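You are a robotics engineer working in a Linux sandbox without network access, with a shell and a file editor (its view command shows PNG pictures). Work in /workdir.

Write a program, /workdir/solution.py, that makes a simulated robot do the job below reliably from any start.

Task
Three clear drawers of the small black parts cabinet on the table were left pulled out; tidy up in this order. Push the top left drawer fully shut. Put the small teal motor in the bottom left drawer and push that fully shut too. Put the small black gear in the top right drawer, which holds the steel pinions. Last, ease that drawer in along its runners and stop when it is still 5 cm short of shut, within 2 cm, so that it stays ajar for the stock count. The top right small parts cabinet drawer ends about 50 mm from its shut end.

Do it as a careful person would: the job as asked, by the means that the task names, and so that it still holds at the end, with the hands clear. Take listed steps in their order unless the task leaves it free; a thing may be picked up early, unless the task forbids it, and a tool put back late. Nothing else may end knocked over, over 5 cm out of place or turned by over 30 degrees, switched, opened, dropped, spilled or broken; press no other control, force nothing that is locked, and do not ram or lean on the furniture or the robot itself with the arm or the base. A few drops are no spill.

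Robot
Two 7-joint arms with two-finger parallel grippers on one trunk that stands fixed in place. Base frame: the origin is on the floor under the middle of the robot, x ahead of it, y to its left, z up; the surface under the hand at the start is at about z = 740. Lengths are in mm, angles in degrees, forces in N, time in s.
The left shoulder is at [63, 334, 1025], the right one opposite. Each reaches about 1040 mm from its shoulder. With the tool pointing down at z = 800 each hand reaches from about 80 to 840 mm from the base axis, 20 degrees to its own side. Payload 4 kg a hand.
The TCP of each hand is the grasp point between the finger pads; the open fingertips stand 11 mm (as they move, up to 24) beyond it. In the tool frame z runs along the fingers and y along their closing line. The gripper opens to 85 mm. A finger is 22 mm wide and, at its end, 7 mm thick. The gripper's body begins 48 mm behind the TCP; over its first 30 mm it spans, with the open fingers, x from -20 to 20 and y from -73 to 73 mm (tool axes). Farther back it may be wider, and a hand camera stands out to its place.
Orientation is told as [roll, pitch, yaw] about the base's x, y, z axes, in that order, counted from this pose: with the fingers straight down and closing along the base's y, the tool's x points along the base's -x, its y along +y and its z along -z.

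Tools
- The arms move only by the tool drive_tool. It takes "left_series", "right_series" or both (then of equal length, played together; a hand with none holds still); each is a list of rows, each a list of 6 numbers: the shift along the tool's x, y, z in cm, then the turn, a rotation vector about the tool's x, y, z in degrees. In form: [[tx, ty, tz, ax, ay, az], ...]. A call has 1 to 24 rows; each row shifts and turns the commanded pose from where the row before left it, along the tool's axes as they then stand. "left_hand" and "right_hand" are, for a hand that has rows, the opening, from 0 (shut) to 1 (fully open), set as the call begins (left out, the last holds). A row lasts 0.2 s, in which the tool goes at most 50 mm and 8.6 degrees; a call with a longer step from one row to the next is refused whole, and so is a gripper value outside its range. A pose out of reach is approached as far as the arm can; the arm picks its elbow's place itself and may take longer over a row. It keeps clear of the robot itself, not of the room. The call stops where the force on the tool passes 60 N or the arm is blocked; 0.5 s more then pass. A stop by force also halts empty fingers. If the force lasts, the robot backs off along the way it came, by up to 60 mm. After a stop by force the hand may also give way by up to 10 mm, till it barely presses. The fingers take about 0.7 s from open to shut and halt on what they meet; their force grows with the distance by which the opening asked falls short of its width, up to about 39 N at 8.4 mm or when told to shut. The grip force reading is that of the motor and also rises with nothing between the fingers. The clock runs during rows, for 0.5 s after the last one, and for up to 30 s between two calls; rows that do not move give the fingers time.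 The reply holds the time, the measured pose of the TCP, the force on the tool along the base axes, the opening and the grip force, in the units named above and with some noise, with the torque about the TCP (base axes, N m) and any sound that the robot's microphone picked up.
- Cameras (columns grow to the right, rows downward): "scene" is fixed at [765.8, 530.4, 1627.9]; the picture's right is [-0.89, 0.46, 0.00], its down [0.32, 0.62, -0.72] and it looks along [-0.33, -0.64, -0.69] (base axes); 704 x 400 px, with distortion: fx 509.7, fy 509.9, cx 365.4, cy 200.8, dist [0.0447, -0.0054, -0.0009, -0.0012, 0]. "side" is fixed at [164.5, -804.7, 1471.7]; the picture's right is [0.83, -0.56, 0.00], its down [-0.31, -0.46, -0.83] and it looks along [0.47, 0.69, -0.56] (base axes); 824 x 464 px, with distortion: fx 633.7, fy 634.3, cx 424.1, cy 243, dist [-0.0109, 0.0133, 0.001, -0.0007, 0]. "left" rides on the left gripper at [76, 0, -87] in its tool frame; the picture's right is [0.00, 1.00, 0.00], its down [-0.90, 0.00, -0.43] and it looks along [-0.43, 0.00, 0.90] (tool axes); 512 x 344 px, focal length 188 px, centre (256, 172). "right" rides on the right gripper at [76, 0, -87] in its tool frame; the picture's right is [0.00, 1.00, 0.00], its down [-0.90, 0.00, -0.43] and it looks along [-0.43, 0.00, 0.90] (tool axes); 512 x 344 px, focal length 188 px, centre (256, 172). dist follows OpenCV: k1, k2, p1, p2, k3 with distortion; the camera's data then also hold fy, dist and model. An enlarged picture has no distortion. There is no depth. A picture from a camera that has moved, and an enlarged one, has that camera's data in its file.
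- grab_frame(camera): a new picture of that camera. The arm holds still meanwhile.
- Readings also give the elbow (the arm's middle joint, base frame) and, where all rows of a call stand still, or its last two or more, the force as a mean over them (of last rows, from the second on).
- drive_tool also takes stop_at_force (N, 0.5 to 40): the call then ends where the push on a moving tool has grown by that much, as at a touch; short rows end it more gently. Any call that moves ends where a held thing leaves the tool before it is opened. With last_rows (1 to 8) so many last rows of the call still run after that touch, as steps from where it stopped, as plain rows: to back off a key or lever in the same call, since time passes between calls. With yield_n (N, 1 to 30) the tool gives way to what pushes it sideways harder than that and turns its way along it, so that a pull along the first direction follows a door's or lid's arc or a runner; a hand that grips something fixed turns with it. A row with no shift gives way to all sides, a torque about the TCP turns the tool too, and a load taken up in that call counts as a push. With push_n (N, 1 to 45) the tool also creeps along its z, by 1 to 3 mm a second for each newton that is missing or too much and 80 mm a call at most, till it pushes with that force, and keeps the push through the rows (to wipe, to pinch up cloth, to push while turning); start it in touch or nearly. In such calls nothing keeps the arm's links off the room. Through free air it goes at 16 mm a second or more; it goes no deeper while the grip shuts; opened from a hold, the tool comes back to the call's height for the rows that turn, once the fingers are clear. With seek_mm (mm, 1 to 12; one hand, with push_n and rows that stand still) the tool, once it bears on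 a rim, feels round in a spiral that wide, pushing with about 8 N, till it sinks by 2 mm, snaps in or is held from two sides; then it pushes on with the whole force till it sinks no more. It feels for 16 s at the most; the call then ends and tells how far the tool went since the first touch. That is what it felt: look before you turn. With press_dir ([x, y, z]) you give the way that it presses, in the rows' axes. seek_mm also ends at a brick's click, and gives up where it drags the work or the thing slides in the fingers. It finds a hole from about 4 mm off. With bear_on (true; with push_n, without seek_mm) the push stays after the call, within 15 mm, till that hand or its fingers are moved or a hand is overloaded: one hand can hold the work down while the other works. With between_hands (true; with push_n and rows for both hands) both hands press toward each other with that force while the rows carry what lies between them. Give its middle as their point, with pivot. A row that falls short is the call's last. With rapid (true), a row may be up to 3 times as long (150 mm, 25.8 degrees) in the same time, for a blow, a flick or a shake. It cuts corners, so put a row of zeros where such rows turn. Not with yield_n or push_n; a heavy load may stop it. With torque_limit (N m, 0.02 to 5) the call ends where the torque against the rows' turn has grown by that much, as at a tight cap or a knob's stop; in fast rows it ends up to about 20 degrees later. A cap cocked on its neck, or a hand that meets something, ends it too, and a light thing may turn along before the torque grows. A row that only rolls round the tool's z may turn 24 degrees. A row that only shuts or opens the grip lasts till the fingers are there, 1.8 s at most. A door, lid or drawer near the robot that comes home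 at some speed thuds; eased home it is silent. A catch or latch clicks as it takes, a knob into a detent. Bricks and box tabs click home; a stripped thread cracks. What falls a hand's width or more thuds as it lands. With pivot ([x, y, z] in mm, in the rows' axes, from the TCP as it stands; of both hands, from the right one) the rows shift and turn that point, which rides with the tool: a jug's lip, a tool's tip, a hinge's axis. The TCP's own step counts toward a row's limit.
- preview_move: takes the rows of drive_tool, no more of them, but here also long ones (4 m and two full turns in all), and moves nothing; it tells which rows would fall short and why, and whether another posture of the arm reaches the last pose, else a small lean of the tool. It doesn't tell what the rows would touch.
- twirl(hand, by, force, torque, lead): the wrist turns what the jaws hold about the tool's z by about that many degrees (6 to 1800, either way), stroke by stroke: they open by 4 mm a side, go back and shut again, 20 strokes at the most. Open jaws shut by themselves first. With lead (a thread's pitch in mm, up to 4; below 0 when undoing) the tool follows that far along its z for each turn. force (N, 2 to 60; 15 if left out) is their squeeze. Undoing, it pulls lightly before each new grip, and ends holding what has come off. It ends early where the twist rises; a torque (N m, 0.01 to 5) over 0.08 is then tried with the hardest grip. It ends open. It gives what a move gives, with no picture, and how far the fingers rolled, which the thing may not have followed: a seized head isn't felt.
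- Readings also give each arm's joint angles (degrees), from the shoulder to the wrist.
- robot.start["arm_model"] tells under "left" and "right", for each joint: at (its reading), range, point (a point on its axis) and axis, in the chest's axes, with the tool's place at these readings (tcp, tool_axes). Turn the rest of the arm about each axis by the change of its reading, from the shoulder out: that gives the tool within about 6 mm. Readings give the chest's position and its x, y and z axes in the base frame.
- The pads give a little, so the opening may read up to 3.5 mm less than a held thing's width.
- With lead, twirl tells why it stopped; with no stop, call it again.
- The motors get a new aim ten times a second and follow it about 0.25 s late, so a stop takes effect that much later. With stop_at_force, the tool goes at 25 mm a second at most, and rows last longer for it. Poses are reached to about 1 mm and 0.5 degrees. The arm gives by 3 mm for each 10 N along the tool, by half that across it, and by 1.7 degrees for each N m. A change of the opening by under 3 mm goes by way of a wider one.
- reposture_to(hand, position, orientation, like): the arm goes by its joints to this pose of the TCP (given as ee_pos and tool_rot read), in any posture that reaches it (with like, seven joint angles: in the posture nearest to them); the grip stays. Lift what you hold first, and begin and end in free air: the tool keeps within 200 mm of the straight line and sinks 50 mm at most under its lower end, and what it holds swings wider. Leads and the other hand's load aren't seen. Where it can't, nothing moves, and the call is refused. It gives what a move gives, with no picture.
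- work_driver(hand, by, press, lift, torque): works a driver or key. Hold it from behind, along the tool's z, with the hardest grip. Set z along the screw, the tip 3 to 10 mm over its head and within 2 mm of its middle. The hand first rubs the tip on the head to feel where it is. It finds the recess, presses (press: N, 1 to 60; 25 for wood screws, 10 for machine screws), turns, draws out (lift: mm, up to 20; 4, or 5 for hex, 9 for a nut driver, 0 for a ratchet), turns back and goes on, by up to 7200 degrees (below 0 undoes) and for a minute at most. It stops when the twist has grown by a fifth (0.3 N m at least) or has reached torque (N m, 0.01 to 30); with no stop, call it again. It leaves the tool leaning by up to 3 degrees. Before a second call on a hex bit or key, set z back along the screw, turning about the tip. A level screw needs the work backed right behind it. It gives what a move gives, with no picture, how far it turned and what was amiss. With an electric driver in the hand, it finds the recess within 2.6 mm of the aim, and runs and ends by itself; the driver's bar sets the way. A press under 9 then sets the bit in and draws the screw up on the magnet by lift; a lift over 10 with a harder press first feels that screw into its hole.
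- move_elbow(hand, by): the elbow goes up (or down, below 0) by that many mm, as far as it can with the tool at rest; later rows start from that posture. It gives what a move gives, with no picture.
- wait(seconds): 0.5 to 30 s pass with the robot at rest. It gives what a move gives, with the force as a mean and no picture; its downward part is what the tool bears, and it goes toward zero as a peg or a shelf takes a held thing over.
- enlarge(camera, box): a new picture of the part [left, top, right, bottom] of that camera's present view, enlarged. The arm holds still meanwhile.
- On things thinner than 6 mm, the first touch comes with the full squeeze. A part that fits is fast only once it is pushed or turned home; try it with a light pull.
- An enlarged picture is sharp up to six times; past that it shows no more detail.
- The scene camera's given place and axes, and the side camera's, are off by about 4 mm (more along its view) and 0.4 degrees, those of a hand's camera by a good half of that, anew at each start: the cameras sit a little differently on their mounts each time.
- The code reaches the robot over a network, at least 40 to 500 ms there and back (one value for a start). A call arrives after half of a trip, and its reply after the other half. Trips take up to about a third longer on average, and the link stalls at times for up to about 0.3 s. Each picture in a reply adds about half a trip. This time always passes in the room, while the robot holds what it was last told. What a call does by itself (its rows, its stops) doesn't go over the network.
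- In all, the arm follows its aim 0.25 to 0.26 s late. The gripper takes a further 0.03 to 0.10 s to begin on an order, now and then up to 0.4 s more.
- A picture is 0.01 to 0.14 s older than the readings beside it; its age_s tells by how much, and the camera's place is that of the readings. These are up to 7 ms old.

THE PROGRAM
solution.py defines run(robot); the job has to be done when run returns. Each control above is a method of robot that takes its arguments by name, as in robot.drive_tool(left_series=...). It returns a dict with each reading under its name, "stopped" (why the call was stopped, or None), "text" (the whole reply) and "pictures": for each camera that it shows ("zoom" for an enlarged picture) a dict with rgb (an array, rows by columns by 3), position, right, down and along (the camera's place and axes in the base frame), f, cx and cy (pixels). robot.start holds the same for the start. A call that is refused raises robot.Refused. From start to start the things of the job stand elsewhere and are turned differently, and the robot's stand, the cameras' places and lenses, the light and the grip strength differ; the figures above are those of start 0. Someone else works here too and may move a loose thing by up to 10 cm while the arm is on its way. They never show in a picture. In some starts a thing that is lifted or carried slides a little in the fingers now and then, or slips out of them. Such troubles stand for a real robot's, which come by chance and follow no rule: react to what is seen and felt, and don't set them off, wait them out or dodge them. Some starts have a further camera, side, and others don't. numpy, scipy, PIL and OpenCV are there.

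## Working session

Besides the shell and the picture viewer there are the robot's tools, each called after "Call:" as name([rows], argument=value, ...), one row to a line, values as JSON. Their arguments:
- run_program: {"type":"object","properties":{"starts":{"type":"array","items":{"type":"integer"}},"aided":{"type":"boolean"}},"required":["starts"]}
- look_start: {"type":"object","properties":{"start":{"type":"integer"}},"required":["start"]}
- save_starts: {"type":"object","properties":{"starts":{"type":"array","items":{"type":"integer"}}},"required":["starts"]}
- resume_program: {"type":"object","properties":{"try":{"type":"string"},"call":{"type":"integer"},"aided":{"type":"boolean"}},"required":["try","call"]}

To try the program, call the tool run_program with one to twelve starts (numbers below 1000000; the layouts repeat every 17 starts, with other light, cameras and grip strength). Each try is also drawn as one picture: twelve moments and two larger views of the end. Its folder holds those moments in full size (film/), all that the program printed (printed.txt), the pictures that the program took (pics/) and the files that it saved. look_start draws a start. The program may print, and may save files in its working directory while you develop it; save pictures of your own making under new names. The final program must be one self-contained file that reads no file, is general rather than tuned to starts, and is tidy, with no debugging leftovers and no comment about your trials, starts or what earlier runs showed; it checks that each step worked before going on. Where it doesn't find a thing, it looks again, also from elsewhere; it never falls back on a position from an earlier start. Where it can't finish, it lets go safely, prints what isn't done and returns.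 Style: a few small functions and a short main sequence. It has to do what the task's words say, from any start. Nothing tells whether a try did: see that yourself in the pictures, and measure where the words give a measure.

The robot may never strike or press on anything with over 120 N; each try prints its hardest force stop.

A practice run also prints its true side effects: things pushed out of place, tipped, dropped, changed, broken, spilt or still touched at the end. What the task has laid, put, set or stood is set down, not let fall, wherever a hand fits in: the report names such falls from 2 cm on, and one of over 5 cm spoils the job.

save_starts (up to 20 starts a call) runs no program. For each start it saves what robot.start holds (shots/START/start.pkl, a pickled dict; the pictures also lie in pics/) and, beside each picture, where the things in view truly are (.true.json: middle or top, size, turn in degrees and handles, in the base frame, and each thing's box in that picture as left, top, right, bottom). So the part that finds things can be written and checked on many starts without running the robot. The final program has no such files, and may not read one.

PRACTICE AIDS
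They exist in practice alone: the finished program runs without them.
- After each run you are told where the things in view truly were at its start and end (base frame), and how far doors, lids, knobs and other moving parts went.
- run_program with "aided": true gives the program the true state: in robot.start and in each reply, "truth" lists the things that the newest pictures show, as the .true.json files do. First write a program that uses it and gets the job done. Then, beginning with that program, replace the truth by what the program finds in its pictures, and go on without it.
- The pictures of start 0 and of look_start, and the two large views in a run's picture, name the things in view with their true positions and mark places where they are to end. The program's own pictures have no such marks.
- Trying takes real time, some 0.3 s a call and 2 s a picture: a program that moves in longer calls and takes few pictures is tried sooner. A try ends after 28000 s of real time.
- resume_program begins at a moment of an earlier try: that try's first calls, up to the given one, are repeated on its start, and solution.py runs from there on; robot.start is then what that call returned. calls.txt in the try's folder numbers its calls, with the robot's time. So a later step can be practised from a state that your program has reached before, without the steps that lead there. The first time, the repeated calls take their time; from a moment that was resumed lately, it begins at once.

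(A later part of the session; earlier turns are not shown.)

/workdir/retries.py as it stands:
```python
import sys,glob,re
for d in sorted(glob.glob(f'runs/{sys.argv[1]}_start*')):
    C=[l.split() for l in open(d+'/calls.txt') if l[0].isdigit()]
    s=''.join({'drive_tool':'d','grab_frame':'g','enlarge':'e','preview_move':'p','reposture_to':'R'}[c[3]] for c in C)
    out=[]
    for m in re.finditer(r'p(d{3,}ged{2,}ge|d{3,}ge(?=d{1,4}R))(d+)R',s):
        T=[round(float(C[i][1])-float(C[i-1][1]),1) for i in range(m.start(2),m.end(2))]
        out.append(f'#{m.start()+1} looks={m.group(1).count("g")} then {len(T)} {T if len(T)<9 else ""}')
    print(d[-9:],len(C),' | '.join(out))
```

Call:
run_program(starts=[2018,2019,2020,2021,2022,2035,2031,2032,2039,2024,2052,2036])

```text
start 2018: the program ran to its end; ended at 333 s after 163 calls; force stops 0; side effects: none; picture: runs/032_start2018/film.png
truly, at the start (base frame, mm): top left small parts cabinet drawer middle [920.0, 77.0, 925.0], slid to 80.0 (shut 0.0, open 117.0); spare motor middle [455.0, 145.0, 756.0], turned -154.0 degrees; bottom left small parts cabinet drawer inside top [892.0, 77.0, 752.0], turned -90.0 degrees; bottom left small parts cabinet drawer middle [890.0, 77.0, 770.0], slid to 110.0 (shut 0.0, open 117.0); small spur gear middle [557.0, 259.0, 746.0], turned 88.0 degrees; top right small parts cabinet drawer inside top [891.0, -37.0, 906.0], turned -90.0 degrees; top right small parts cabinet drawer middle [890.0, -37.0, 925.0], slid to 110.0 (shut 0.0, open 117.0)
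truly, at the end (base frame, mm): top left small parts cabinet drawer middle [1000.0, 77.0, 925.0], slid to -0.0 (shut 0.0, open 117.0); spare motor middle [980.0, 80.0, 768.0], turned -109.0 degrees; bottom left small parts cabinet drawer middle [1000.0, 77.0, 770.0], slid to -0.0 (shut 0.0, open 117.0); small spur gear middle [964.0, -52.0, 913.0], turned 100.0 degrees; top right small parts cabinet drawer inside top [950.0, -37.0, 906.0], turned -90.0 degrees; top right small parts cabinet drawer middle [949.0, -37.0, 925.0], slid to 51.2 (shut 0.0, open 117.0)
truly, parts that move: top left small parts cabinet drawer slides from 0 (shut) to 117 (open) mm: 80 at the start, -0 to 80 on the way, -0 at the end; bottom left small parts cabinet drawer slides from 0 (shut) to 117 (open) mm: 110 at the start, -0 to 110 on the way, -0 at the end; top right small parts cabinet drawer slides from 0 (shut) to 117 (open) mm: 110 at the start, 51.2 to 113.1 on the way, 51.2 at the end; parts scale tare button slides from 0 (shut) to 2 (open) mm: -0 at the start, -0 to -0 on the way, -0 at the end; middle left small parts cabinet drawer slides from 0 (shut) to 117 (open) mm: 0 at the start, 0 to 0 on the way, 0 at the end; middle right small parts cabinet drawer slides from 0 (shut) to 117 (open) mm: 0 at the start, 0 to 0 on the way, 0 at the end
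Done; the top right drawer is open by 50 mm.

start 2019: the program ran to its end; ended at 348 s after 195 calls; force stops 0; side effects: none; picture: runs/032_start2019/film.png
truly, at the start (base frame, mm): top left small parts cabinet drawer middle [870.0, -173.0, 925.0], slid to 80.0 (shut 0.0, open 117.0); spare motor middle [379.0, -121.0, 756.0], turned -69.0 degrees; bottom left small parts cabinet drawer inside top [841.0, -173.0, 752.0], turned -90.0 degrees; bottom left small parts cabinet drawer middle [840.0, -173.0, 770.0], slid to 110.0 (shut 0.0, open 117.0); small spur gear middle [498.0, -46.0, 746.0], turned 32.0 degrees; top right small parts cabinet drawer inside top [841.0, -287.0, 906.0], turned -90.0 degrees; top right small parts cabinet drawer middle [840.0, -287.0, 925.0], slid to 110.0 (shut 0.0, open 117.0); nylon spacer middle [595.0, 140.0, 749.0], turned -90.0 degrees; screw tub middle [630.0, -50.0, 758.0], turned -80.0 degrees
truly, at the end (base frame, mm): top left small parts cabinet drawer middle [950.0, -173.0, 925.0], slid to -0.0 (shut 0.0, open 117.0); spare motor middle [929.0, -172.0, 768.0], turned 73.0 degrees; bottom left small parts cabinet drawer middle [950.0, -173.0, 770.0], slid to -0.0 (shut 0.0, open 117.0); small spur gear middle [911.0, -300.0, 913.0], turned 8.0 degrees; top right small parts cabinet drawer inside top [899.0, -287.0, 906.0], turned -90.0 degrees; top right small parts cabinet drawer middle [897.0, -287.0, 925.0], slid to 52.6 (shut 0.0, open 117.0)
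truly, parts that move: top left small parts cabinet drawer slides from 0 (shut) to 117 (open) mm: 80 at the start, -0 to 80 on the way, -0 at the end; bottom left small parts cabinet drawer slides from 0 (shut) to 117 (open) mm: 110 at the start, -0 to 110 on the way, -0 at the end; top right small parts cabinet drawer slides from 0 (shut) to 117 (open) mm: 110 at the start, 52.6 to 114.3 on the way, 52.6 at the end; parts scale tare button slides from 0 (shut) to 2 (open) mm: -0 at the start, -0 to -0 on the way, -0 at the end; middle left small parts cabinet drawer slides from 0 (shut) to 117 (open) mm: 0 at the start, 0 to 0 on the way, 0 at the end; middle right small parts cabinet drawer slides from 0 (shut) to 117 (open) mm: 0 at the start, 0 to 0 on the way, 0 at the end
Done; the top right drawer is open by 51 mm.

start 2020: the program ran to its end; ended at 290 s after 171 calls; force stops 0; side effects: none; picture: runs/032_start2020/film.png
truly, at the start (base frame, mm): top left small parts cabinet drawer middle [870.0, 327.0, 925.0], slid to 80.0 (shut 0.0, open 117.0); spare motor middle [524.0, 511.0, 756.0], turned -52.0 degrees; bottom left small parts cabinet drawer inside top [842.0, 327.0, 752.0], turned -90.0 degrees; bottom left small parts cabinet drawer middle [840.0, 327.0, 770.0], slid to 110.0 (shut 0.0, open 117.0); small spur gear middle [378.0, 380.0, 746.0], turned 150.0 degrees; top right small parts cabinet drawer inside top [842.0, 213.0, 906.0], turned -90.0 degrees; top right small parts cabinet drawer middle [840.0, 213.0, 925.0], slid to 110.0 (shut 0.0, open 117.0); hand brush middle [660.0, -300.0, 999.0], turned -90.0 degrees
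truly, at the end (base frame, mm): top left small parts cabinet drawer middle [950.0, 327.0, 925.0], slid to -0.0 (shut 0.0, open 117.0); spare motor middle [932.0, 331.0, 768.0], turned -109.0 degrees; bottom left small parts cabinet drawer inside top [952.0, 327.0, 752.0], turned -90.0 degrees; bottom left small parts cabinet drawer middle [950.0, 327.0, 770.0], slid to -0.0 (shut 0.0, open 117.0); small spur gear middle [911.0, 202.0, 918.0], turned 83.0 degrees; top right small parts cabinet drawer inside top [900.0, 213.0, 906.0], turned -90.0 degrees; top right small parts cabinet drawer middle [899.0, 213.0, 925.0], slid to 51.1 (shut 0.0, open 117.0); hand brush middle [660.0, -300.0, 999.0], turned -90.0 degrees
truly, parts that move: top left small parts cabinet drawer slides from 0 (shut) to 117 (open) mm: 80 at the start, -0 to 80 on the way, -0 at the end; bottom left small parts cabinet drawer slides from 0 (shut) to 117 (open) mm: 110 at the start, -0 to 110 on the way, -0 at the end; top right small parts cabinet drawer slides from 0 (shut) to 117 (open) mm: 110 at the start, 51.1 to 110.2 on the way, 51.1 at the end; parts scale tare button slides from 0 (shut) to 2 (open) mm: -0 at the start, -0 to -0 on the way, -0 at the end; top tool cabinet drawer slides from 0 (shut) to 375 (open) mm: 0 at the start, 0 to 0 on the way, 0 at the end; second tool cabinet drawer slides from 0 (shut) to 375 (open) mm: 0 at the start, 0 to 0 on the way, 0 at the end; middle left small parts cabinet drawer slides from 0 (shut) to 117 (open) mm: 0 at the start, 0 to 0 on the way, 0 at the end; middle right small parts cabinet drawer slides from 0 (shut) to 117 (open) mm: 0 at the start, 0 to 0 on the way, 0 at the end
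Done; the top right drawer is open by 50 mm.

start 2021: the program ran to its end; ended at 318 s after 187 calls; force stops 0; side effects: none; picture: runs/032_start2021/film.png
truly, at the start (base frame, mm): top left small parts cabinet drawer middle [870.0, -173.0, 925.0], slid to 80.0 (shut 0.0, open 117.0); spare motor middle [375.0, -40.0, 756.0], turned 71.0 degrees; bottom left small parts cabinet drawer inside top [841.0, -173.0, 752.0], turned -90.0 degrees; bottom left small parts cabinet drawer middle [840.0, -173.0, 770.0], slid to 110.0 (shut 0.0, open 117.0); small spur gear middle [528.0, -104.0, 746.0], turned 25.0 degrees; top right small parts cabinet drawer middle [840.0, -287.0, 925.0], slid to 110.0 (shut 0.0, open 117.0); parts scale tare button middle [574.0, -305.0, 759.0], slid to -0.0 (shut 0.0, open 2.0)
truly, at the end (base frame, mm): top left small parts cabinet drawer middle [950.0, -173.0, 925.0], slid to -0.0 (shut 0.0, open 117.0); spare motor middle [932.0, -172.0, 768.0], turned 75.0 degrees; bottom left small parts cabinet drawer middle [950.0, -173.0, 770.0], slid to -0.0 (shut 0.0, open 117.0); small spur gear middle [911.0, -302.0, 913.0], turned -22.0 degrees; top right small parts cabinet drawer middle [899.0, -287.0, 925.0], slid to 51.2 (shut 0.0, open 117.0)
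truly, parts that move: top left small parts cabinet drawer slides from 0 (shut) to 117 (open) mm: 80 at the start, -0 to 80 on the way, -0 at the end; bottom left small parts cabinet drawer slides from 0 (shut) to 117 (open) mm: 110 at the start, -0 to 110 on the way, -0 at the end; top right small parts cabinet drawer slides from 0 (shut) to 117 (open) mm: 110 at the start, 51.2 to 113 on the way, 51.2 at the end; parts scale tare button slides from 0 (shut) to 2 (open) mm: -0 at the start, -0 to -0 on the way, -0 at the end; middle left small parts cabinet drawer slides from 0 (shut) to 117 (open) mm: 0 at the start, 0 to 0 on the way, 0 at the end; middle right small parts cabinet drawer slides from 0 (shut) to 117 (open) mm: 0 at the start, 0 to 0 on the way, 0 at the end
Done; the top right drawer is open by 52 mm.

start 2022: the program ran to its end; ended at 281 s after 162 calls; force stops 0; side effects: none; picture: runs/032_start2022/film.png
truly, at the start (base frame, mm): top left small parts cabinet drawer middle [820.0, -223.0, 925.0], slid to 80.0 (shut 0.0, open 117.0); spare motor middle [315.0, 48.0, 756.0], turned 11.0 degrees; bottom left small parts cabinet drawer inside top [791.0, -223.0, 752.0], turned -90.0 degrees; bottom left small parts cabinet drawer middle [790.0, -223.0, 770.0], slid to 110.0 (shut 0.0, open 117.0); small spur gear middle [431.0, -125.0, 746.0], turned 164.0 degrees; top right small parts cabinet drawer inside top [791.0, -337.0, 906.0], turned -90.0 degrees; top right small parts cabinet drawer middle [790.0, -337.0, 925.0], slid to 110.0 (shut 0.0, open 117.0); parts scale tare button middle [524.0, -355.0, 759.0], slid to -0.0 (shut 0.0, open 2.0); nylon spacer middle [545.0, 90.0, 749.0], turned -90.0 degrees
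truly, at the end (base frame, mm): top left small parts cabinet drawer middle [900.0, -223.0, 925.0], slid to -0.0 (shut 0.0, open 117.0); spare motor middle [878.0, -222.0, 768.0], turned -106.0 degrees; bottom left small parts cabinet drawer middle [900.0, -223.0, 770.0], slid to -0.0 (shut 0.0, open 117.0); small spur gear middle [864.0, -352.0, 913.0], turned 138.0 degrees; top right small parts cabinet drawer inside top [852.0, -337.0, 906.0], turned -90.0 degrees; top right small parts cabinet drawer middle [850.0, -337.0, 925.0], slid to 49.7 (shut 0.0, open 117.0)
truly, parts that move: top left small parts cabinet drawer slides from 0 (shut) to 117 (open) mm: 80 at the start, -0 to 80 on the way, -0 at the end; bottom left small parts cabinet drawer slides from 0 (shut) to 117 (open) mm: 110 at the start, -0 to 110 on the way, -0 at the end; top right small parts cabinet drawer slides from 0 (shut) to 117 (open) mm: 110 at the start, 49.7 to 110.5 on the way, 49.7 at the end; parts scale tare button slides from 0 (shut) to 2 (open) mm: -0 at the start, -0 to -0 on the way, -0 at the end; middle left small parts cabinet drawer slides from 0 (shut) to 117 (open) mm: 0 at the start, 0 to 0 on the way, 0 at the end
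Done; the top right drawer is open by 48 mm.

start 2035: the program ran to its end; ended at 333 s after 207 calls; force stops 0; side effects: none; picture: runs/032_start2035/film.png
truly, at the start (base frame, mm): top left small parts cabinet drawer middle [920.0, 77.0, 925.0], slid to 80.0 (shut 0.0, open 117.0); spare motor middle [455.0, 145.0, 756.0], turned -154.0 degrees; bottom left small parts cabinet drawer inside top [892.0, 77.0, 752.0], turned -90.0 degrees; bottom left small parts cabinet drawer middle [890.0, 77.0, 770.0], slid to 110.0 (shut 0.0, open 117.0); small spur gear middle [557.0, 259.0, 746.0], turned 88.0 degrees; top right small parts cabinet drawer middle [890.0, -37.0, 925.0], slid to 110.0 (shut 0.0, open 117.0)
truly, at the end (base frame, mm): top left small parts cabinet drawer middle [1000.0, 77.0, 925.0], slid to -0.0 (shut 0.0, open 117.0); spare motor middle [981.0, 81.0, 768.0], turned -107.0 degrees; bottom left small parts cabinet drawer middle [1000.0, 77.0, 770.0], slid to -0.0 (shut 0.0, open 117.0); small spur gear middle [963.0, -48.0, 918.0], turned 8.0 degrees; top right small parts cabinet drawer inside top [950.0, -37.0, 906.0], turned -90.0 degrees; top right small parts cabinet drawer middle [948.0, -37.0, 925.0], slid to 51.9 (shut 0.0, open 117.0)
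truly, parts that move: top left small parts cabinet drawer slides from 0 (shut) to 117 (open) mm: 80 at the start, -0 to 80 on the way, -0 at the end; bottom left small parts cabinet drawer slides from 0 (shut) to 117 (open) mm: 110 at the start, -0 to 110.3 on the way, -0 at the end; top right small parts cabinet drawer slides from 0 (shut) to 117 (open) mm: 110 at the start, 51.9 to 112.7 on the way, 51.9 at the end; parts scale tare button slides from 0 (shut) to 2 (open) mm: -0 at the start, -0 to -0 on the way, -0 at the end; middle left small parts cabinet drawer slides from 0 (shut) to 117 (open) mm: 0 at the start, 0 to 0 on the way, 0 at the end; middle right small parts cabinet drawer slides from 0 (shut) to 117 (open) mm: 0 at the start, 0 to 0 on the way, 0 at the end
Done; the top right drawer is open by 53 mm.

start 2031: the program ran to its end; ended at 333 s after 163 calls; force stops 0; side effects: none; picture: runs/032_start2031/film.png
truly, at the start (base frame, mm): top left small parts cabinet drawer middle [776.0, -454.0, 925.0], slid to 80.0 (shut 0.0, open 117.0); spare motor middle [476.0, -2.0, 756.0], turned -174.0 degrees; bottom left small parts cabinet drawer inside top [756.0, -434.0, 752.0], turned -135.0 degrees; bottom left small parts cabinet drawer middle [754.0, -433.0, 770.0], slid to 110.0 (shut 0.0, open 117.0); small spur gear middle [577.0, -106.0, 746.0], turned -177.0 degrees; top right small parts cabinet drawer inside top [675.0, -515.0, 906.0], turned -135.0 degrees; top right small parts cabinet drawer middle [674.0, -514.0, 925.0], slid to 110.0 (shut 0.0, open 117.0); pinion gear middle [624.0, -501.0, 912.0], turned 38.0 degrees; hand brush middle [184.0, -750.0, 999.0], turned -135.0 degrees; pinion gear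 middle [641.0, -523.0, 912.0], turned -82.0 degrees; pinion gear middle [640.0, -481.0, 912.0], turned -54.0 degrees; pinion gear middle [665.0, -505.0, 912.0], turned -158.0 degrees; pinion gear middle [665.0, -462.0, 912.0], turned 70.0 degrees; pinion gear middle [688.0, -483.0, 912.0], turned 40.0 degrees; pinion gear middle [704.0, -505.0, 912.0], turned 137.0 degrees; bearing bush middle [721.0, -445.0, 910.0], turned -107.0 degrees
truly, at the end (base frame, mm): top left small parts cabinet drawer middle [832.0, -511.0, 925.0], slid to -0.0 (shut 0.0, open 117.0); spare motor middle [822.0, -497.0, 768.0], turned 24.0 degrees; bottom left small parts cabinet drawer inside top [833.0, -512.0, 752.0], turned -135.0 degrees; bottom left small parts cabinet drawer middle [832.0, -511.0, 770.0], slid to -0.0 (shut 0.0, open 117.0); small spur gear middle [716.0, -575.0, 913.0], turned 115.0 degrees; top right small parts cabinet drawer inside top [717.0, -557.0, 906.0], turned -135.0 degrees; top right small parts cabinet drawer middle [716.0, -555.0, 925.0], slid to 51.2 (shut 0.0, open 117.0)
truly, parts that move: top left small parts cabinet drawer slides from 0 (shut) to 117 (open) mm: 80 at the start, -0 to 80 on the way, -0 at the end; bottom left small parts cabinet drawer slides from 0 (shut) to 117 (open) mm: 110 at the start, -0 to 110 on the way, -0 at the end; top right small parts cabinet drawer slides from 0 (shut) to 117 (open) mm: 110 at the start, 51.2 to 113.1 on the way, 51.2 at the end; parts scale tare button slides from 0 (shut) to 2 (open) mm: -0 at the start, -0 to -0 on the way, -0 at the end; middle left small parts cabinet drawer slides from 0 (shut) to 117 (open) mm: 0 at the start, 0 to 0 on the way, 0 at the end; middle right small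 parts cabinet drawer slides from 0 (shut) to 117 (open) mm: 0 at the start, 0 to 0 on the way, 0 at the end
Done; the top right drawer is open by 50 mm.

start 2032: the program ran to its end; ended at 329 s after 189 calls; force stops 0; side effects: none; picture: runs/032_start2032/film.png
truly, at the start (base frame, mm): top left small parts cabinet drawer middle [920.0, -423.0, 925.0], slid to 80.0 (shut 0.0, open 117.0); spare motor middle [504.0, -241.0, 756.0], turned -74.0 degrees; bottom left small parts cabinet drawer inside top [891.0, -423.0, 752.0], turned -90.0 degrees; bottom left small parts cabinet drawer middle [890.0, -423.0, 770.0], slid to 110.0 (shut 0.0, open 117.0); small spur gear middle [448.0, -361.0, 746.0], turned -68.0 degrees; top right small parts cabinet drawer inside top [891.0, -537.0, 906.0], turned -90.0 degrees; top right small parts cabinet drawer middle [890.0, -537.0, 925.0], slid to 110.0 (shut 0.0, open 117.0)
truly, at the end (base frame, mm): top left small parts cabinet drawer middle [1000.0, -423.0, 925.0], slid to -0.0 (shut 0.0, open 117.0); spare motor middle [981.0, -422.0, 768.0], turned -108.0 degrees; bottom left small parts cabinet drawer middle [1000.0, -423.0, 770.0], slid to -0.0 (shut 0.0, open 117.0); small spur gear middle [961.0, -551.0, 918.0], turned -90.0 degrees; top right small parts cabinet drawer middle [949.0, -537.0, 925.0], slid to 51.4 (shut 0.0, open 117.0)
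truly, parts that move: top left small parts cabinet drawer slides from 0 (shut) to 117 (open) mm: 80 at the start, -0 to 80 on the way, -0 at the end; bottom left small parts cabinet drawer slides from 0 (shut) to 117 (open) mm: 110 at the start, -0 to 110 on the way, -0 at the end; top right small parts cabinet drawer slides from 0 (shut) to 117 (open) mm: 110 at the start, 51.4 to 113.6 on the way, 51.4 at the end; parts scale tare button slides from 0 (shut) to 2 (open) mm: -0 at the start, -0 to -0 on the way, -0 at the end; middle left small parts cabinet drawer slides from 0 (shut) to 117 (open) mm: 0 at the start, 0 to 0 on the way, 0 at the end
Done; the top right drawer is open by 51 mm.

start 2039: the program ran to its end; ended at 282 s after 162 calls; force stops 0; side effects: none; picture: runs/032_start2039/film.png
truly, at the start (base frame, mm): top left small parts cabinet drawer middle [820.0, -223.0, 925.0], slid to 80.0 (shut 0.0, open 117.0); spare motor middle [315.0, 48.0, 756.0], turned 11.0 degrees; bottom left small parts cabinet drawer inside top [791.0, -223.0, 752.0], turned -90.0 degrees; bottom left small parts cabinet drawer middle [790.0, -223.0, 770.0], slid to 110.0 (shut 0.0, open 117.0); small spur gear middle [431.0, -125.0, 746.0], turned 164.0 degrees; top right small parts cabinet drawer inside top [791.0, -337.0, 906.0], turned -90.0 degrees; top right small parts cabinet drawer middle [790.0, -337.0, 925.0], slid to 110.0 (shut 0.0, open 117.0); parts scale tare button middle [524.0, -355.0, 759.0], slid to -0.0 (shut 0.0, open 2.0); nylon spacer middle [545.0, 90.0, 749.0], turned -90.0 degrees; pinion gear middle [748.0, -307.0, 912.0], turned 115.0 degrees; pinion gear middle [743.0, -338.0, 912.0], turned -9.0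 degrees
truly, at the end (base frame, mm): top left small parts cabinet drawer middle [900.0, -223.0, 925.0], slid to -0.0 (shut 0.0, open 117.0); spare motor middle [881.0, -220.0, 768.0], turned -108.0 degrees; bottom left small parts cabinet drawer inside top [901.0, -223.0, 752.0], turned -90.0 degrees; bottom left small parts cabinet drawer middle [900.0, -223.0, 770.0], slid to -0.0 (shut 0.0, open 117.0); small spur gear middle [864.0, -348.0, 913.0], turned 140.0 degrees; top right small parts cabinet drawer inside top [851.0, -337.0, 906.0], turned -90.0 degrees; top right small parts cabinet drawer middle [849.0, -337.0, 925.0], slid to 50.7 (shut 0.0, open 117.0)
truly, parts that move: top left small parts cabinet drawer slides from 0 (shut) to 117 (open) mm: 80 at the start, -0 to 80 on the way, -0 at the end; bottom left small parts cabinet drawer slides from 0 (shut) to 117 (open) mm: 110 at the start, -0 to 110 on the way, -0 at the end; top right small parts cabinet drawer slides from 0 (shut) to 117 (open) mm: 110 at the start, 50.7 to 112.9 on the way, 50.7 at the end; parts scale tare button slides from 0 (shut) to 2 (open) mm: -0 at the start, -0 to -0 on the way, -0 at the end; middle left small parts cabinet drawer slides from 0 (shut) to 117 (open) mm: 0 at the start, 0 to 0 on the way, 0 at the end; middle right small parts cabinet drawer slides from 0 (shut) to 117 (open) mm: 0 at the start, 0 to 0 on the way, 0 at the end
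Done; the top right drawer is open by 51 mm.

start 2024: the program ran to its end; ended at 320 s after 187 calls; force stops 0; side effects: none; picture: runs/032_start2024/film.png
truly, at the start (base frame, mm): top left small parts cabinet drawer middle [920.0, -23.0, 925.0], slid to 80.0 (shut 0.0, open 117.0); spare motor middle [460.0, 239.0, 756.0], turned 89.0 degrees; bottom left small parts cabinet drawer inside top [891.0, -23.0, 752.0], turned -90.0 degrees; bottom left small parts cabinet drawer middle [890.0, -23.0, 770.0], slid to 110.0 (shut 0.0, open 117.0); small spur gear middle [578.0, 51.0, 746.0], turned -109.0 degrees; top right small parts cabinet drawer inside top [891.0, -137.0, 906.0], turned -90.0 degrees; top right small parts cabinet drawer middle [890.0, -137.0, 925.0], slid to 110.0 (shut 0.0, open 117.0)
truly, at the end (base frame, mm): top left small parts cabinet drawer middle [1000.0, -23.0, 925.0], slid to -0.0 (shut 0.0, open 117.0); spare motor middle [985.0, -23.0, 768.0], turned 70.0 degrees; bottom left small parts cabinet drawer inside top [1001.0, -23.0, 752.0], turned -90.0 degrees; bottom left small parts cabinet drawer middle [1000.0, -23.0, 770.0], slid to -0.0 (shut 0.0, open 117.0); small spur gear middle [963.0, -149.0, 913.0], turned -142.0 degrees; top right small parts cabinet drawer inside top [951.0, -137.0, 906.0], turned -90.0 degrees; top right small parts cabinet drawer middle [949.0, -137.0, 925.0], slid to 50.6 (shut 0.0, open 117.0)
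truly, parts that move: top left small parts cabinet drawer slides from 0 (shut) to 117 (open) mm: 80 at the start, -0 to 80 on the way, -0 at the end; bottom left small parts cabinet drawer slides from 0 (shut) to 117 (open) mm: 110 at the start, -0 to 110.6 on the way, -0 at the end; top right small parts cabinet drawer slides from 0 (shut) to 117 (open) mm: 110 at the start, 50.6 to 117 on the way, 50.6 at the end; parts scale tare button slides from 0 (shut) to 2 (open) mm: -0 at the start, -0 to -0 on the way, -0 at the end; middle left small parts cabinet drawer slides from 0 (shut) to 117 (open) mm: 0 at the start, 0 to 0 on the way, 0 at the end
Done; the top right drawer is open by 50 mm.

start 2052: the program ran to its end; ended at 297 s after 163 calls; force stops 0; side effects: small spur gear was let fall 3 cm into its place; picture: runs/032_start2052/film.png
truly, at the start (base frame, mm): top left small parts cabinet drawer middle [920.0, 77.0, 925.0], slid to 80.0 (shut 0.0, open 117.0); spare motor middle [455.0, 145.0, 756.0], turned -154.0 degrees; bottom left small parts cabinet drawer inside top [892.0, 77.0, 752.0], turned -90.0 degrees; bottom left small parts cabinet drawer middle [890.0, 77.0, 770.0], slid to 110.0 (shut 0.0, open 117.0); small spur gear middle [557.0, 259.0, 746.0], turned 88.0 degrees; top right small parts cabinet drawer inside top [891.0, -37.0, 906.0], turned -90.0 degrees; top right small parts cabinet drawer middle [890.0, -37.0, 925.0], slid to 110.0 (shut 0.0, open 117.0)
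truly, at the end (base frame, mm): top left small parts cabinet drawer middle [1000.0, 77.0, 925.0], slid to -0.0 (shut 0.0, open 117.0); spare motor middle [980.0, 81.0, 768.0], turned -109.0 degrees; bottom left small parts cabinet drawer middle [1000.0, 77.0, 770.0], slid to -0.0 (shut 0.0, open 117.0); small spur gear middle [964.0, -46.0, 913.0], turned 103.0 degrees; top right small parts cabinet drawer inside top [950.0, -37.0, 906.0], turned -90.0 degrees; top right small parts cabinet drawer middle [948.0, -37.0, 925.0], slid to 51.7 (shut 0.0, open 117.0)
truly, parts that move: top left small parts cabinet drawer slides from 0 (shut) to 117 (open) mm: 80 at the start, -0 to 80 on the way, -0 at the end; bottom left small parts cabinet drawer slides from 0 (shut) to 117 (open) mm: 110 at the start, -0 to 110.1 on the way, -0 at the end; top right small parts cabinet drawer slides from 0 (shut) to 117 (open) mm: 110 at the start, 51.7 to 111.9 on the way, 51.7 at the end; parts scale tare button slides from 0 (shut) to 2 (open) mm: -0 at the start, -0 to -0 on the way, -0 at the end; middle left small parts cabinet drawer slides from 0 (shut) to 117 (open) mm: 0 at the start, 0 to 0 on the way, 0 at the end; middle right small parts cabinet drawer slides from 0 (shut) to 117 (open) mm: 0 at the start, 0 to 0 on the way, 0 at the end
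Done; the top right drawer is open by 51 mm.

start 2036: the program ran to its end; ended at 321 s after 162 calls; force stops 0; side effects: none; picture: runs/032_start2036/film.png
truly, at the start (base frame, mm): top left small parts cabinet drawer middle [870.0, -173.0, 925.0], slid to 80.0 (shut 0.0, open 117.0); spare motor middle [379.0, -121.0, 756.0], turned -69.0 degrees; bottom left small parts cabinet drawer inside top [841.0, -173.0, 752.0], turned -90.0 degrees; bottom left small parts cabinet drawer middle [840.0, -173.0, 770.0], slid to 110.0 (shut 0.0, open 117.0); small spur gear middle [498.0, -46.0, 746.0], turned 32.0 degrees; top right small parts cabinet drawer middle [840.0, -287.0, 925.0], slid to 110.0 (shut 0.0, open 117.0)
truly, at the end (base frame, mm): top left small parts cabinet drawer middle [950.0, -173.0, 925.0], slid to -0.0 (shut 0.0, open 117.0); spare motor middle [932.0, -173.0, 768.0], turned -104.0 degrees; bottom left small parts cabinet drawer inside top [951.0, -173.0, 752.0], turned -90.0 degrees; bottom left small parts cabinet drawer middle [950.0, -173.0, 770.0], slid to -0.0 (shut 0.0, open 117.0); small spur gear middle [917.0, -300.0, 913.0], turned 7.0 degrees; top right small parts cabinet drawer inside top [901.0, -287.0, 906.0], turned -90.0 degrees; top right small parts cabinet drawer middle [900.0, -287.0, 925.0], slid to 50.1 (shut 0.0, open 117.0)
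truly, parts that move: top left small parts cabinet drawer slides from 0 (shut) to 117 (open) mm: 80 at the start, -0 to 80 on the way, -0 at the end; bottom left small parts cabinet drawer slides from 0 (shut) to 117 (open) mm: 110 at the start, -0 to 110 on the way, -0 at the end; top right small parts cabinet drawer slides from 0 (shut) to 117 (open) mm: 110 at the start, 50.1 to 111.9 on the way, 50.1 at the end; parts scale tare button slides from 0 (shut) to 2 (open) mm: -0 at the start, -0 to -0 on the way, -0 at the end; middle left small parts cabinet drawer slides from 0 (shut) to 117 (open) mm: 0 at the start, 0 to 0 on the way, 0 at the end; middle right small parts cabinet drawer slides from 0 (shut) to 117 (open) mm: 0 at the start, 0 to 0 on the way, 0 at the end
Done; the top right drawer is open by 50 mm.
```

```bash
cd /workdir; python3 retries.py 032; cat t_rel.py; python3 t_rel.py 030; python3 t_rel.py 025; grep -n "choose_spot\|plan_grasp" runs/030_start199/log.txt; awk '/plan_grasp/{n++} n==2' runs/030_start199/log.txt | cut -c1-170 | head -24
```

```text
start2018 163 #54 looks=2 then 11  | #117 looks=2 then 11 
start2019 195 #54 looks=2 then 5 [1.4, 1.9, 1.0, 2.2, 1.8] | #87 looks=2 then 11  | #149 looks=2 then 11 
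start2020 171 #62 looks=2 then 11  | #125 looks=2 then 11 
start2021 187 #54 looks=2 then 3 [1.8, 2.1, 1.2] | #79 looks=2 then 11  | #141 looks=2 then 11 
start2022 162 #54 looks=2 then 11  | #116 looks=2 then 11 
start2024 187 #54 looks=2 then 3 [1.8, 2.2, 1.1] | #79 looks=2 then 11  | #141 looks=2 then 11 
start2031 163 #54 looks=2 then 12  | #117 looks=2 then 11 
start2032 189 #66 looks=2 then 11  | #143 looks=2 then 11 
start2035 207 #54 looks=2 then 11  | #116 looks=2 then 14  | #161 looks=2 then 11 
start2036 162 #54 looks=2 then 11  | #116 looks=2 then 11 
start2039 162 #54 looks=2 then 11  | #116 looks=2 then 11 
start2052 163 #54 looks=2 then 11  | #117 looks=2 then 11 
import glob,re,sys,numpy as np
for d in sorted(sum((glob.glob(f'runs/{r}_*') for r in sys.argv[1].split(',')),[])):
    L=open(d+'/log.txt').read().split('\n'); out=[]
    for i,l in enumerate(L):
        if l.startswith('plan_grasp'):
            m=re.search(r"'(\w+)', 'az'.*'lean', (\d+).*'down', \[(.*?)\]",l); down=np.array(eval(m[3])); spot=[x for x in L[:i] if x.startswith('choose_spot')][-1].split('] ',1)[1]
            fe=[]
            for x in L[i+1:]:
                if x.startswith('plan_grasp') or ' park ' in x: break
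                if ' feel ' in x: fe.append(np.array(eval(re.search(r'feel (\[.*?\])',x)[1])))
            if len(fe)==2: out.append(f"{m[1][0]} tilt {int(m[2])+8} {spot if down[2]>850 else ''} gripz {fe[0][2]-740:.0f} short {fe[1][2]-down[2]:.0f}")
    print(d[9:],out)
start153 ['r tilt 28  gripz 19 short 9', 'r tilt 24 [-19.0, -13.0, -9.8, -16.9] gripz 4 short 14']
start167 ['l tilt 28  gripz 19 short 10', 'l tilt 24 [-20.0, -10.0, -7.5, -13.0] gripz 5 short 15']
start171 ['l tilt 31  gripz 20 short 10', 'r tilt 33 [-21.0, -13.0, -9.8, -16.9] gripz 8 short 15']
start184 ['l tilt 28  gripz 18 short 9', 'l tilt 24 [-22.0, -13.0, -9.8, -16.9] gripz 6 short 14']
start186 ['r tilt 28  gripz 16 short 9', 'r tilt 24 [-20.0, -13.0, -9.8, -16.9] gripz 5 short 15']
start189 ['r tilt 28  gripz 17 short 9', 'r tilt 24 [-20.0, -13.0, -9.8, -16.9] gripz 6 short 14']
start199 ['l tilt 28  gripz 18 short 10', 'l tilt 42 [-17.0, -13.0, -9.8, -16.9] gripz 9 short 18']
start207 ['l tilt 28  gripz 18 short 9', 'r tilt 24 [-19.0, -13.0, -9.8, -16.9] gripz 4 short 14']
start218 ['l tilt 28  gripz 18 short 10', 'l tilt 24 [-19.0, -13.0, -9.8, -16.9] gripz 7 short 13']
start219 ['r tilt 28  gripz 18 short 9', 'r tilt 24 [-20.0, -13.0, -9.8, -16.9] gripz 6 short 15']
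start226 ['l tilt 28  gripz 18 short 10', 'l tilt 24 [-20.0, -13.0, -9.8, -16.9] gripz 7 short 13']
start229 ['r tilt 28  gripz 17 short 10', 'r tilt 24 [-20.0, -13.0, -9.8, -16.9] gripz 6 short 15']
start139 ['l tilt 28  gripz 17 short 9', 'r tilt 24 [-17.0, -13.0, -9.8, -16.9] gripz 8 short 13']
start140 ['l tilt 28  gripz 18 short 9', 'r tilt 24 [-19.0, -13.0, -9.8, -16.9] gripz 4 short 14']
start141 ['l tilt 28  gripz 20 short 9', 'l tilt 24 [-18.0, -13.0, -9.8, -16.9] gripz 6 short 16']
start142 ['l tilt 28  gripz 18 short 10', 'r tilt 24 [-20.0, -13.0, -9.8, -16.9] gripz 5 short 15']
start143 ['l tilt 31  gripz 19 short 11', 'r tilt 33 [-19.0, -13.0, -9.8, -16.9] gripz 8 short 15']
start144 ['r tilt 28  gripz 18 short 10', 'r tilt 24 [-21.0, -13.0, -9.8, -16.9] gripz 5 short 16']
start145 ['r tilt 28  gripz 18 short 10', 'r tilt 33 [-20.0, -13.0, -9.8, -16.9] gripz 8 short 15']
start146 ['l tilt 31  gripz 18 short 11', 'r tilt 33 [-20.0, -13.0, -9.8, -16.9] gripz 8 short 15']
start147 ['l tilt 28  gripz 17 short 9', 'l tilt 24 [-19.0, -13.0, -9.8, -16.9] gripz 6 short 14']
start148 ['l tilt 28  gripz 18 short 9', 'l tilt 42 [-20.0, -13.0, -9.8, -16.9] gripz 10 short 22']
start149 ['r tilt 28  gripz 18 short 9', 'r tilt 24 [-19.0, -13.0, -9.8, -16.9] gripz 6 short 15']
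start150 ['l tilt 28  gripz 18 short 10', 'l tilt 24 [-18.0, -10.0, -7.5, -13.0] gripz 8 short 14']
43:choose_spot[#53 0.0s] [-59.0, 2.0, -18.0, 0.0]
44:plan_grasp[#54 0.0s] ('left', 'az', -64, 'lean', 20, 'tilt', 15, 'down', [877.5, 77.1, 770.7], 'legs', 5)
97:choose_spot[#116 0.0s] [-17.0, -13.0, -9.8, -16.9]
98:plan_grasp[#117 1.2s] ('left', 'az', -9, 'lean', 34, 'tilt', 15, 'down', [909.8, -48.5, 916.5], 'legs', 5)
plan_grasp[#117 1.2s] ('left', 'az', -9, 'lean', 34, 'tilt', 15, 'down', [909.8, -48.5, 916.5], 'legs', 5)
  #118 t=209.8 l go [554.0, 261.8, 967.9] gap 85.3 j [1, 10, -7, 119, 3, 18, -2] elb 1440  
  #119 t=211.0 l grip [553.7, 261.9, 967.5] gap 56.4 j [1, 10, -7, 119, 2, 18, -2] elb 1440  
  #120 t=212.5 l go [554.5, 259.5, 824.1] gap 56.4 j [9, 29, 2, 131, 4, -14, -4] elb 1391  
recognise[#122 0.0s] ('gear', 'near', [554.0, 260.0, 740.0], 'YES', [554.0, 259.0, 740.0], -8.0, 0.96, ([557.0, 259.0, 746.0], 88.0, 0))
  #123 t=214.2 l go [552.3, 259.0, 804.3] gap 56.4 j [9, 32, 2, 132, 4, -18, -4] elb 1379  
  #124 t=217.6 l feel [551.8, 259.6, 749.2] gap 56.4 j [9, 42, 2, 132, 4, -28, -3] elb 1341  
recognise[#126 0.0s] ('gear', 'near', [554.0, 259.0, 740.0], 'YES', [557.0, 258.5, 740.0], -4.0, 0.84, ([557.0, 259.0, 746.0], 88.0, 0))
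  #127 t=220.0 l grip [552.4, 259.7, 750.1] gap 37.4 j [9, 42, 2, 132, 4, -28, -3] elb 1338  
  #128 t=221.7 l go [552.7, 259.0, 829.6] gap 37.2 j [8, 28, 1, 130, 5, -12, -4] elb 1397  
  #129 t=225.8 l go [711.6, -18.5, 1007.8] gap 37.2 j [53, 37, 32, 78, -7, 30, -35] elb 1360  
  #130 t=227.8 l go [874.4, -45.9, 1007.5] gap 37.2 j [34, 62, 26, 24, -12, 56, -33] elb 1221  
  #131 t=229.7 l go [899.2, -47.6, 951.6] gap 37.2 j [32, 69, 26, 19, -12, 54, -34] elb 1175  
  #132 t=232.8 l feel [903.7, -49.5, 934.9] gap 36.8 j [31, 71, 26, 15, -12, 55, -35] elb 1157 stopped in row 12 (left hand): touch 
  #133 t=233.9 l grip [901.7, -51.7, 935.0] gap 43.0 j [32, 71, 26, 16, -12, 55, -35] elb 1159  
  #134 t=235.8 l go [900.5, -45.2, 951.9] gap 43.7 j [32, 68, 25, 19, -12, 53, -34] elb 1178  
  #135 t=238.6 l go [710.7, -19.7, 1008.9] gap 43.7 j [53, 36, 31, 78, -5, 30, -37] elb 1360  
  #136 t=239.9 l go [711.1, -20.5, 1128.3] gap 43.7 j [51, 33, 31, 61, -4, 50, -36] elb 1377  
  #137 t=241.2 l grip [711.0, -20.5, 1128.5] gap 84.5 j [51, 33, 31, 61, -4, 50, -36] elb 1374  
  #138 t=245.1 l park [380.0, 369.3, 1227.1] gap 84.5 j [-4, 4, 4, 65, 0, 111, 8] elb 1447  
  #140 t=248.9 r go [778.3, -36.3, 1045.8] gap 85.4 j [32, 40, 2, 60, 27, 46, -44] elb 1348  
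  #143 t=250.7 r go [779.9, -34.1, 1130.5] gap 85.4 j [31, 40, 0, 45, 24, 60, -36] elb 1348  
  #144 t=251.5 r grip [779.7, -34.0, 1130.3] gap 85.4 j [31, 40, 0, 45, 24, 60, -36] elb 1348  
  #145 t=255.0 r park [380.0, -369.8, 1227.1] gap 85.4 j [-6, 4, 1, 65, 0, 111, 7] elb 1444  
```

View /workdir/runs/032_start2052/film.png

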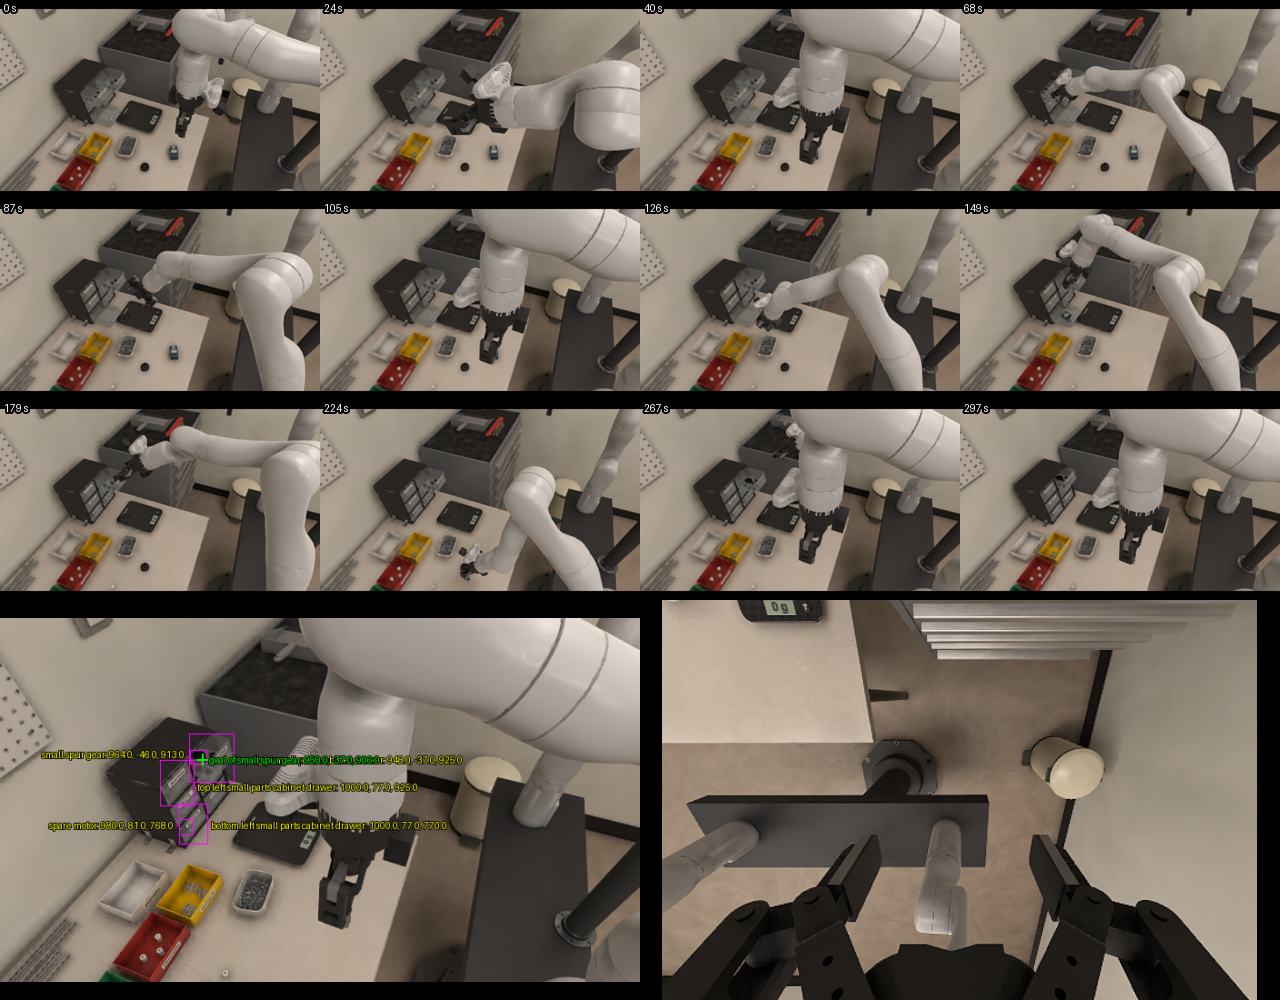

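```bash
cd /workdir; cat dev/main.py dev/harness.py > solution.py; cat dev/probe.py | head -60
```

```text
def run(robot):
    hand = 'left' if robot.start['left_finger_gap'] < 60 else 'right'
    arm = Arm(robot, hand)
    cab = Cabinet(np.array([*ORIGIN, 740.0]), 0, {BOTTOM_LEFT: 110})
    first = True
    for x, y in [(-60, 1), (-60, 5), (-60, 8), (-60, 11), (-52, 1), (-52, 5), (-68, 1), (-68, 5), (-72, 1), (-60, -3), (-52, -3), (-68, -3), (-60, -5), (-48, 1)]:
        *approach, over, inside, down = way_in(cab, BOTTOM_LEFT, MOTOR, (x, y, -18, 0), TILT)
        if first:
            arm.go(approach[-1], step=30); first = False
        arm.go(over)
        f0 = arm.reply[hand + '_ft_force']
        s = arm.feel(inside, 4, 3)
        t = arm.feel(down, 2, 2.5) if s < 4 else -1
        print(x, y, 'F over', f0, 'short of inside', round(s, 1), 'of down', round(t, 1), arm.gap())
        arm.way_back = []
        arm.go(over, step=12)
ORIGIN, TILT = (930, -80), 34
```

Call:
run_program(starts=[2052,2035,2019], aided=true)

```text
start 2052: the program ran to its end; ended at 311 s after 163 calls; force stops 0; side effects: small spur gear was let fall 2 cm into its place; picture: runs/033_start2052/film.png
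truly, at the start (base frame, mm): top left small parts cabinet drawer middle [920.0, 77.0, 925.0], slid to 80.0 (shut 0.0, open 117.0); spare motor middle [455.0, 145.0, 756.0], turned -154.0 degrees; bottom left small parts cabinet drawer inside top [892.0, 77.0, 752.0], turned -90.0 degrees; bottom left small parts cabinet drawer middle [890.0, 77.0, 770.0], slid to 110.0 (shut 0.0, open 117.0); small spur gear middle [557.0, 259.0, 746.0], turned 88.0 degrees; top right small parts cabinet drawer inside top [891.0, -37.0, 906.0], turned -90.0 degrees; top right small parts cabinet drawer middle [890.0, -37.0, 925.0], slid to 110.0 (shut 0.0, open 117.0)
truly, at the end (base frame, mm): top left small parts cabinet drawer middle [1000.0, 77.0, 925.0], slid to -0.0 (shut 0.0, open 117.0); spare motor middle [984.0, 80.0, 768.0], turned -109.0 degrees; bottom left small parts cabinet drawer middle [1000.0, 77.0, 770.0], slid to -0.0 (shut 0.0, open 117.0); small spur gear middle [966.0, -47.0, 913.0], turned 45.0 degrees; top right small parts cabinet drawer inside top [953.0, -37.0, 906.0], turned -90.0 degrees; top right small parts cabinet drawer middle [951.0, -37.0, 925.0], slid to 48.5 (shut 0.0, open 117.0)
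truly, parts that move: top left small parts cabinet drawer slides from 0 (shut) to 117 (open) mm: 80 at the start, -0 to 80 on the way, -0 at the end; bottom left small parts cabinet drawer slides from 0 (shut) to 117 (open) mm: 110 at the start, -0 to 110 on the way, -0 at the end; top right small parts cabinet drawer slides from 0 (shut) to 117 (open) mm: 110 at the start, 48.5 to 110.5 on the way, 48.5 at the end; parts scale tare button slides from 0 (shut) to 2 (open) mm: -0 at the start, -0 to -0 on the way, -0 at the end; middle left small parts cabinet drawer slides from 0 (shut) to 117 (open) mm: 0 at the start, 0 to 0 on the way, 0 at the end; middle right small parts cabinet drawer slides from 0 (shut) to 117 (open) mm: 0 at the start, 0 to 0 on the way, 0 at the end
Done; the top right drawer is open by 48 mm.

start 2035: the program ran to its end; ended at 266 s after 162 calls; force stops 0; side effects: small spur gear was let fall 3 cm into its place; picture: runs/033_start2035/film.png
truly, at the start (base frame, mm): top left small parts cabinet drawer middle [920.0, 77.0, 925.0], slid to 80.0 (shut 0.0, open 117.0); spare motor middle [455.0, 145.0, 756.0], turned -154.0 degrees; bottom left small parts cabinet drawer inside top [892.0, 77.0, 752.0], turned -90.0 degrees; bottom left small parts cabinet drawer middle [890.0, 77.0, 770.0], slid to 110.0 (shut 0.0, open 117.0); small spur gear middle [557.0, 259.0, 746.0], turned 88.0 degrees; top right small parts cabinet drawer middle [890.0, -37.0, 925.0], slid to 110.0 (shut 0.0, open 117.0)
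truly, at the end (base frame, mm): top left small parts cabinet drawer middle [1000.0, 77.0, 925.0], slid to -0.0 (shut 0.0, open 117.0); spare motor middle [982.0, 81.0, 768.0], turned -107.0 degrees; bottom left small parts cabinet drawer middle [1000.0, 77.0, 770.0], slid to -0.0 (shut 0.0, open 117.0); small spur gear middle [964.0, -47.0, 913.0], turned 102.0 degrees; top right small parts cabinet drawer inside top [950.0, -37.0, 906.0], turned -90.0 degrees; top right small parts cabinet drawer middle [948.0, -37.0, 925.0], slid to 51.9 (shut 0.0, open 117.0)
truly, parts that move: top left small parts cabinet drawer slides from 0 (shut) to 117 (open) mm: 80 at the start, -0 to 80 on the way, -0 at the end; bottom left small parts cabinet drawer slides from 0 (shut) to 117 (open) mm: 110 at the start, -0 to 110 on the way, -0 at the end; top right small parts cabinet drawer slides from 0 (shut) to 117 (open) mm: 110 at the start, 51.9 to 113.4 on the way, 51.9 at the end; parts scale tare button slides from 0 (shut) to 2 (open) mm: -0 at the start, -0 to -0 on the way, -0 at the end; middle left small parts cabinet drawer slides from 0 (shut) to 117 (open) mm: 0 at the start, 0 to 0 on the way, 0 at the end; middle right small parts cabinet drawer slides from 0 (shut) to 117 (open) mm: 0 at the start, 0 to 0 on the way, 0 at the end
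Done; the top right drawer is open by 52 mm.

start 2019: the program ran to its end; ended at 343 s after 191 calls; force stops 0; side effects: none; picture: runs/033_start2019/film.png
truly, at the start (base frame, mm): top left small parts cabinet drawer middle [870.0, -173.0, 925.0], slid to 80.0 (shut 0.0, open 117.0); spare motor middle [379.0, -121.0, 756.0], turned -69.0 degrees; bottom left small parts cabinet drawer inside top [841.0, -173.0, 752.0], turned -90.0 degrees; bottom left small parts cabinet drawer middle [840.0, -173.0, 770.0], slid to 110.0 (shut 0.0, open 117.0); small spur gear middle [498.0, -46.0, 746.0], turned 32.0 degrees; top right small parts cabinet drawer inside top [841.0, -287.0, 906.0], turned -90.0 degrees; top right small parts cabinet drawer middle [840.0, -287.0, 925.0], slid to 110.0 (shut 0.0, open 117.0); nylon spacer middle [595.0, 140.0, 749.0], turned -90.0 degrees; screw tub middle [630.0, -50.0, 758.0], turned -80.0 degrees
truly, at the end (base frame, mm): top left small parts cabinet drawer middle [950.0, -173.0, 925.0], slid to -0.0 (shut 0.0, open 117.0); spare motor middle [928.0, -172.0, 768.0], turned -109.0 degrees; bottom left small parts cabinet drawer inside top [951.0, -173.0, 752.0], turned -90.0 degrees; bottom left small parts cabinet drawer middle [950.0, -173.0, 770.0], slid to -0.0 (shut 0.0, open 117.0); small spur gear middle [915.0, -298.0, 913.0], turned 29.0 degrees; top right small parts cabinet drawer middle [900.0, -287.0, 925.0], slid to 49.9 (shut 0.0, open 117.0)
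truly, parts that move: top left small parts cabinet drawer slides from 0 (shut) to 117 (open) mm: 80 at the start, -0 to 80 on the way, -0 at the end; bottom left small parts cabinet drawer slides from 0 (shut) to 117 (open) mm: 110 at the start, -0 to 110 on the way, -0 at the end; top right small parts cabinet drawer slides from 0 (shut) to 117 (open) mm: 110 at the start, 49.9 to 110.4 on the way, 49.9 at the end; parts scale tare button slides from 0 (shut) to 2 (open) mm: -0 at the start, -0 to -0 on the way, -0 at the end; middle left small parts cabinet drawer slides from 0 (shut) to 117 (open) mm: 0 at the start, 0 to 0 on the way, 0 at the end
Done; the top right drawer is open by 48 mm.
```

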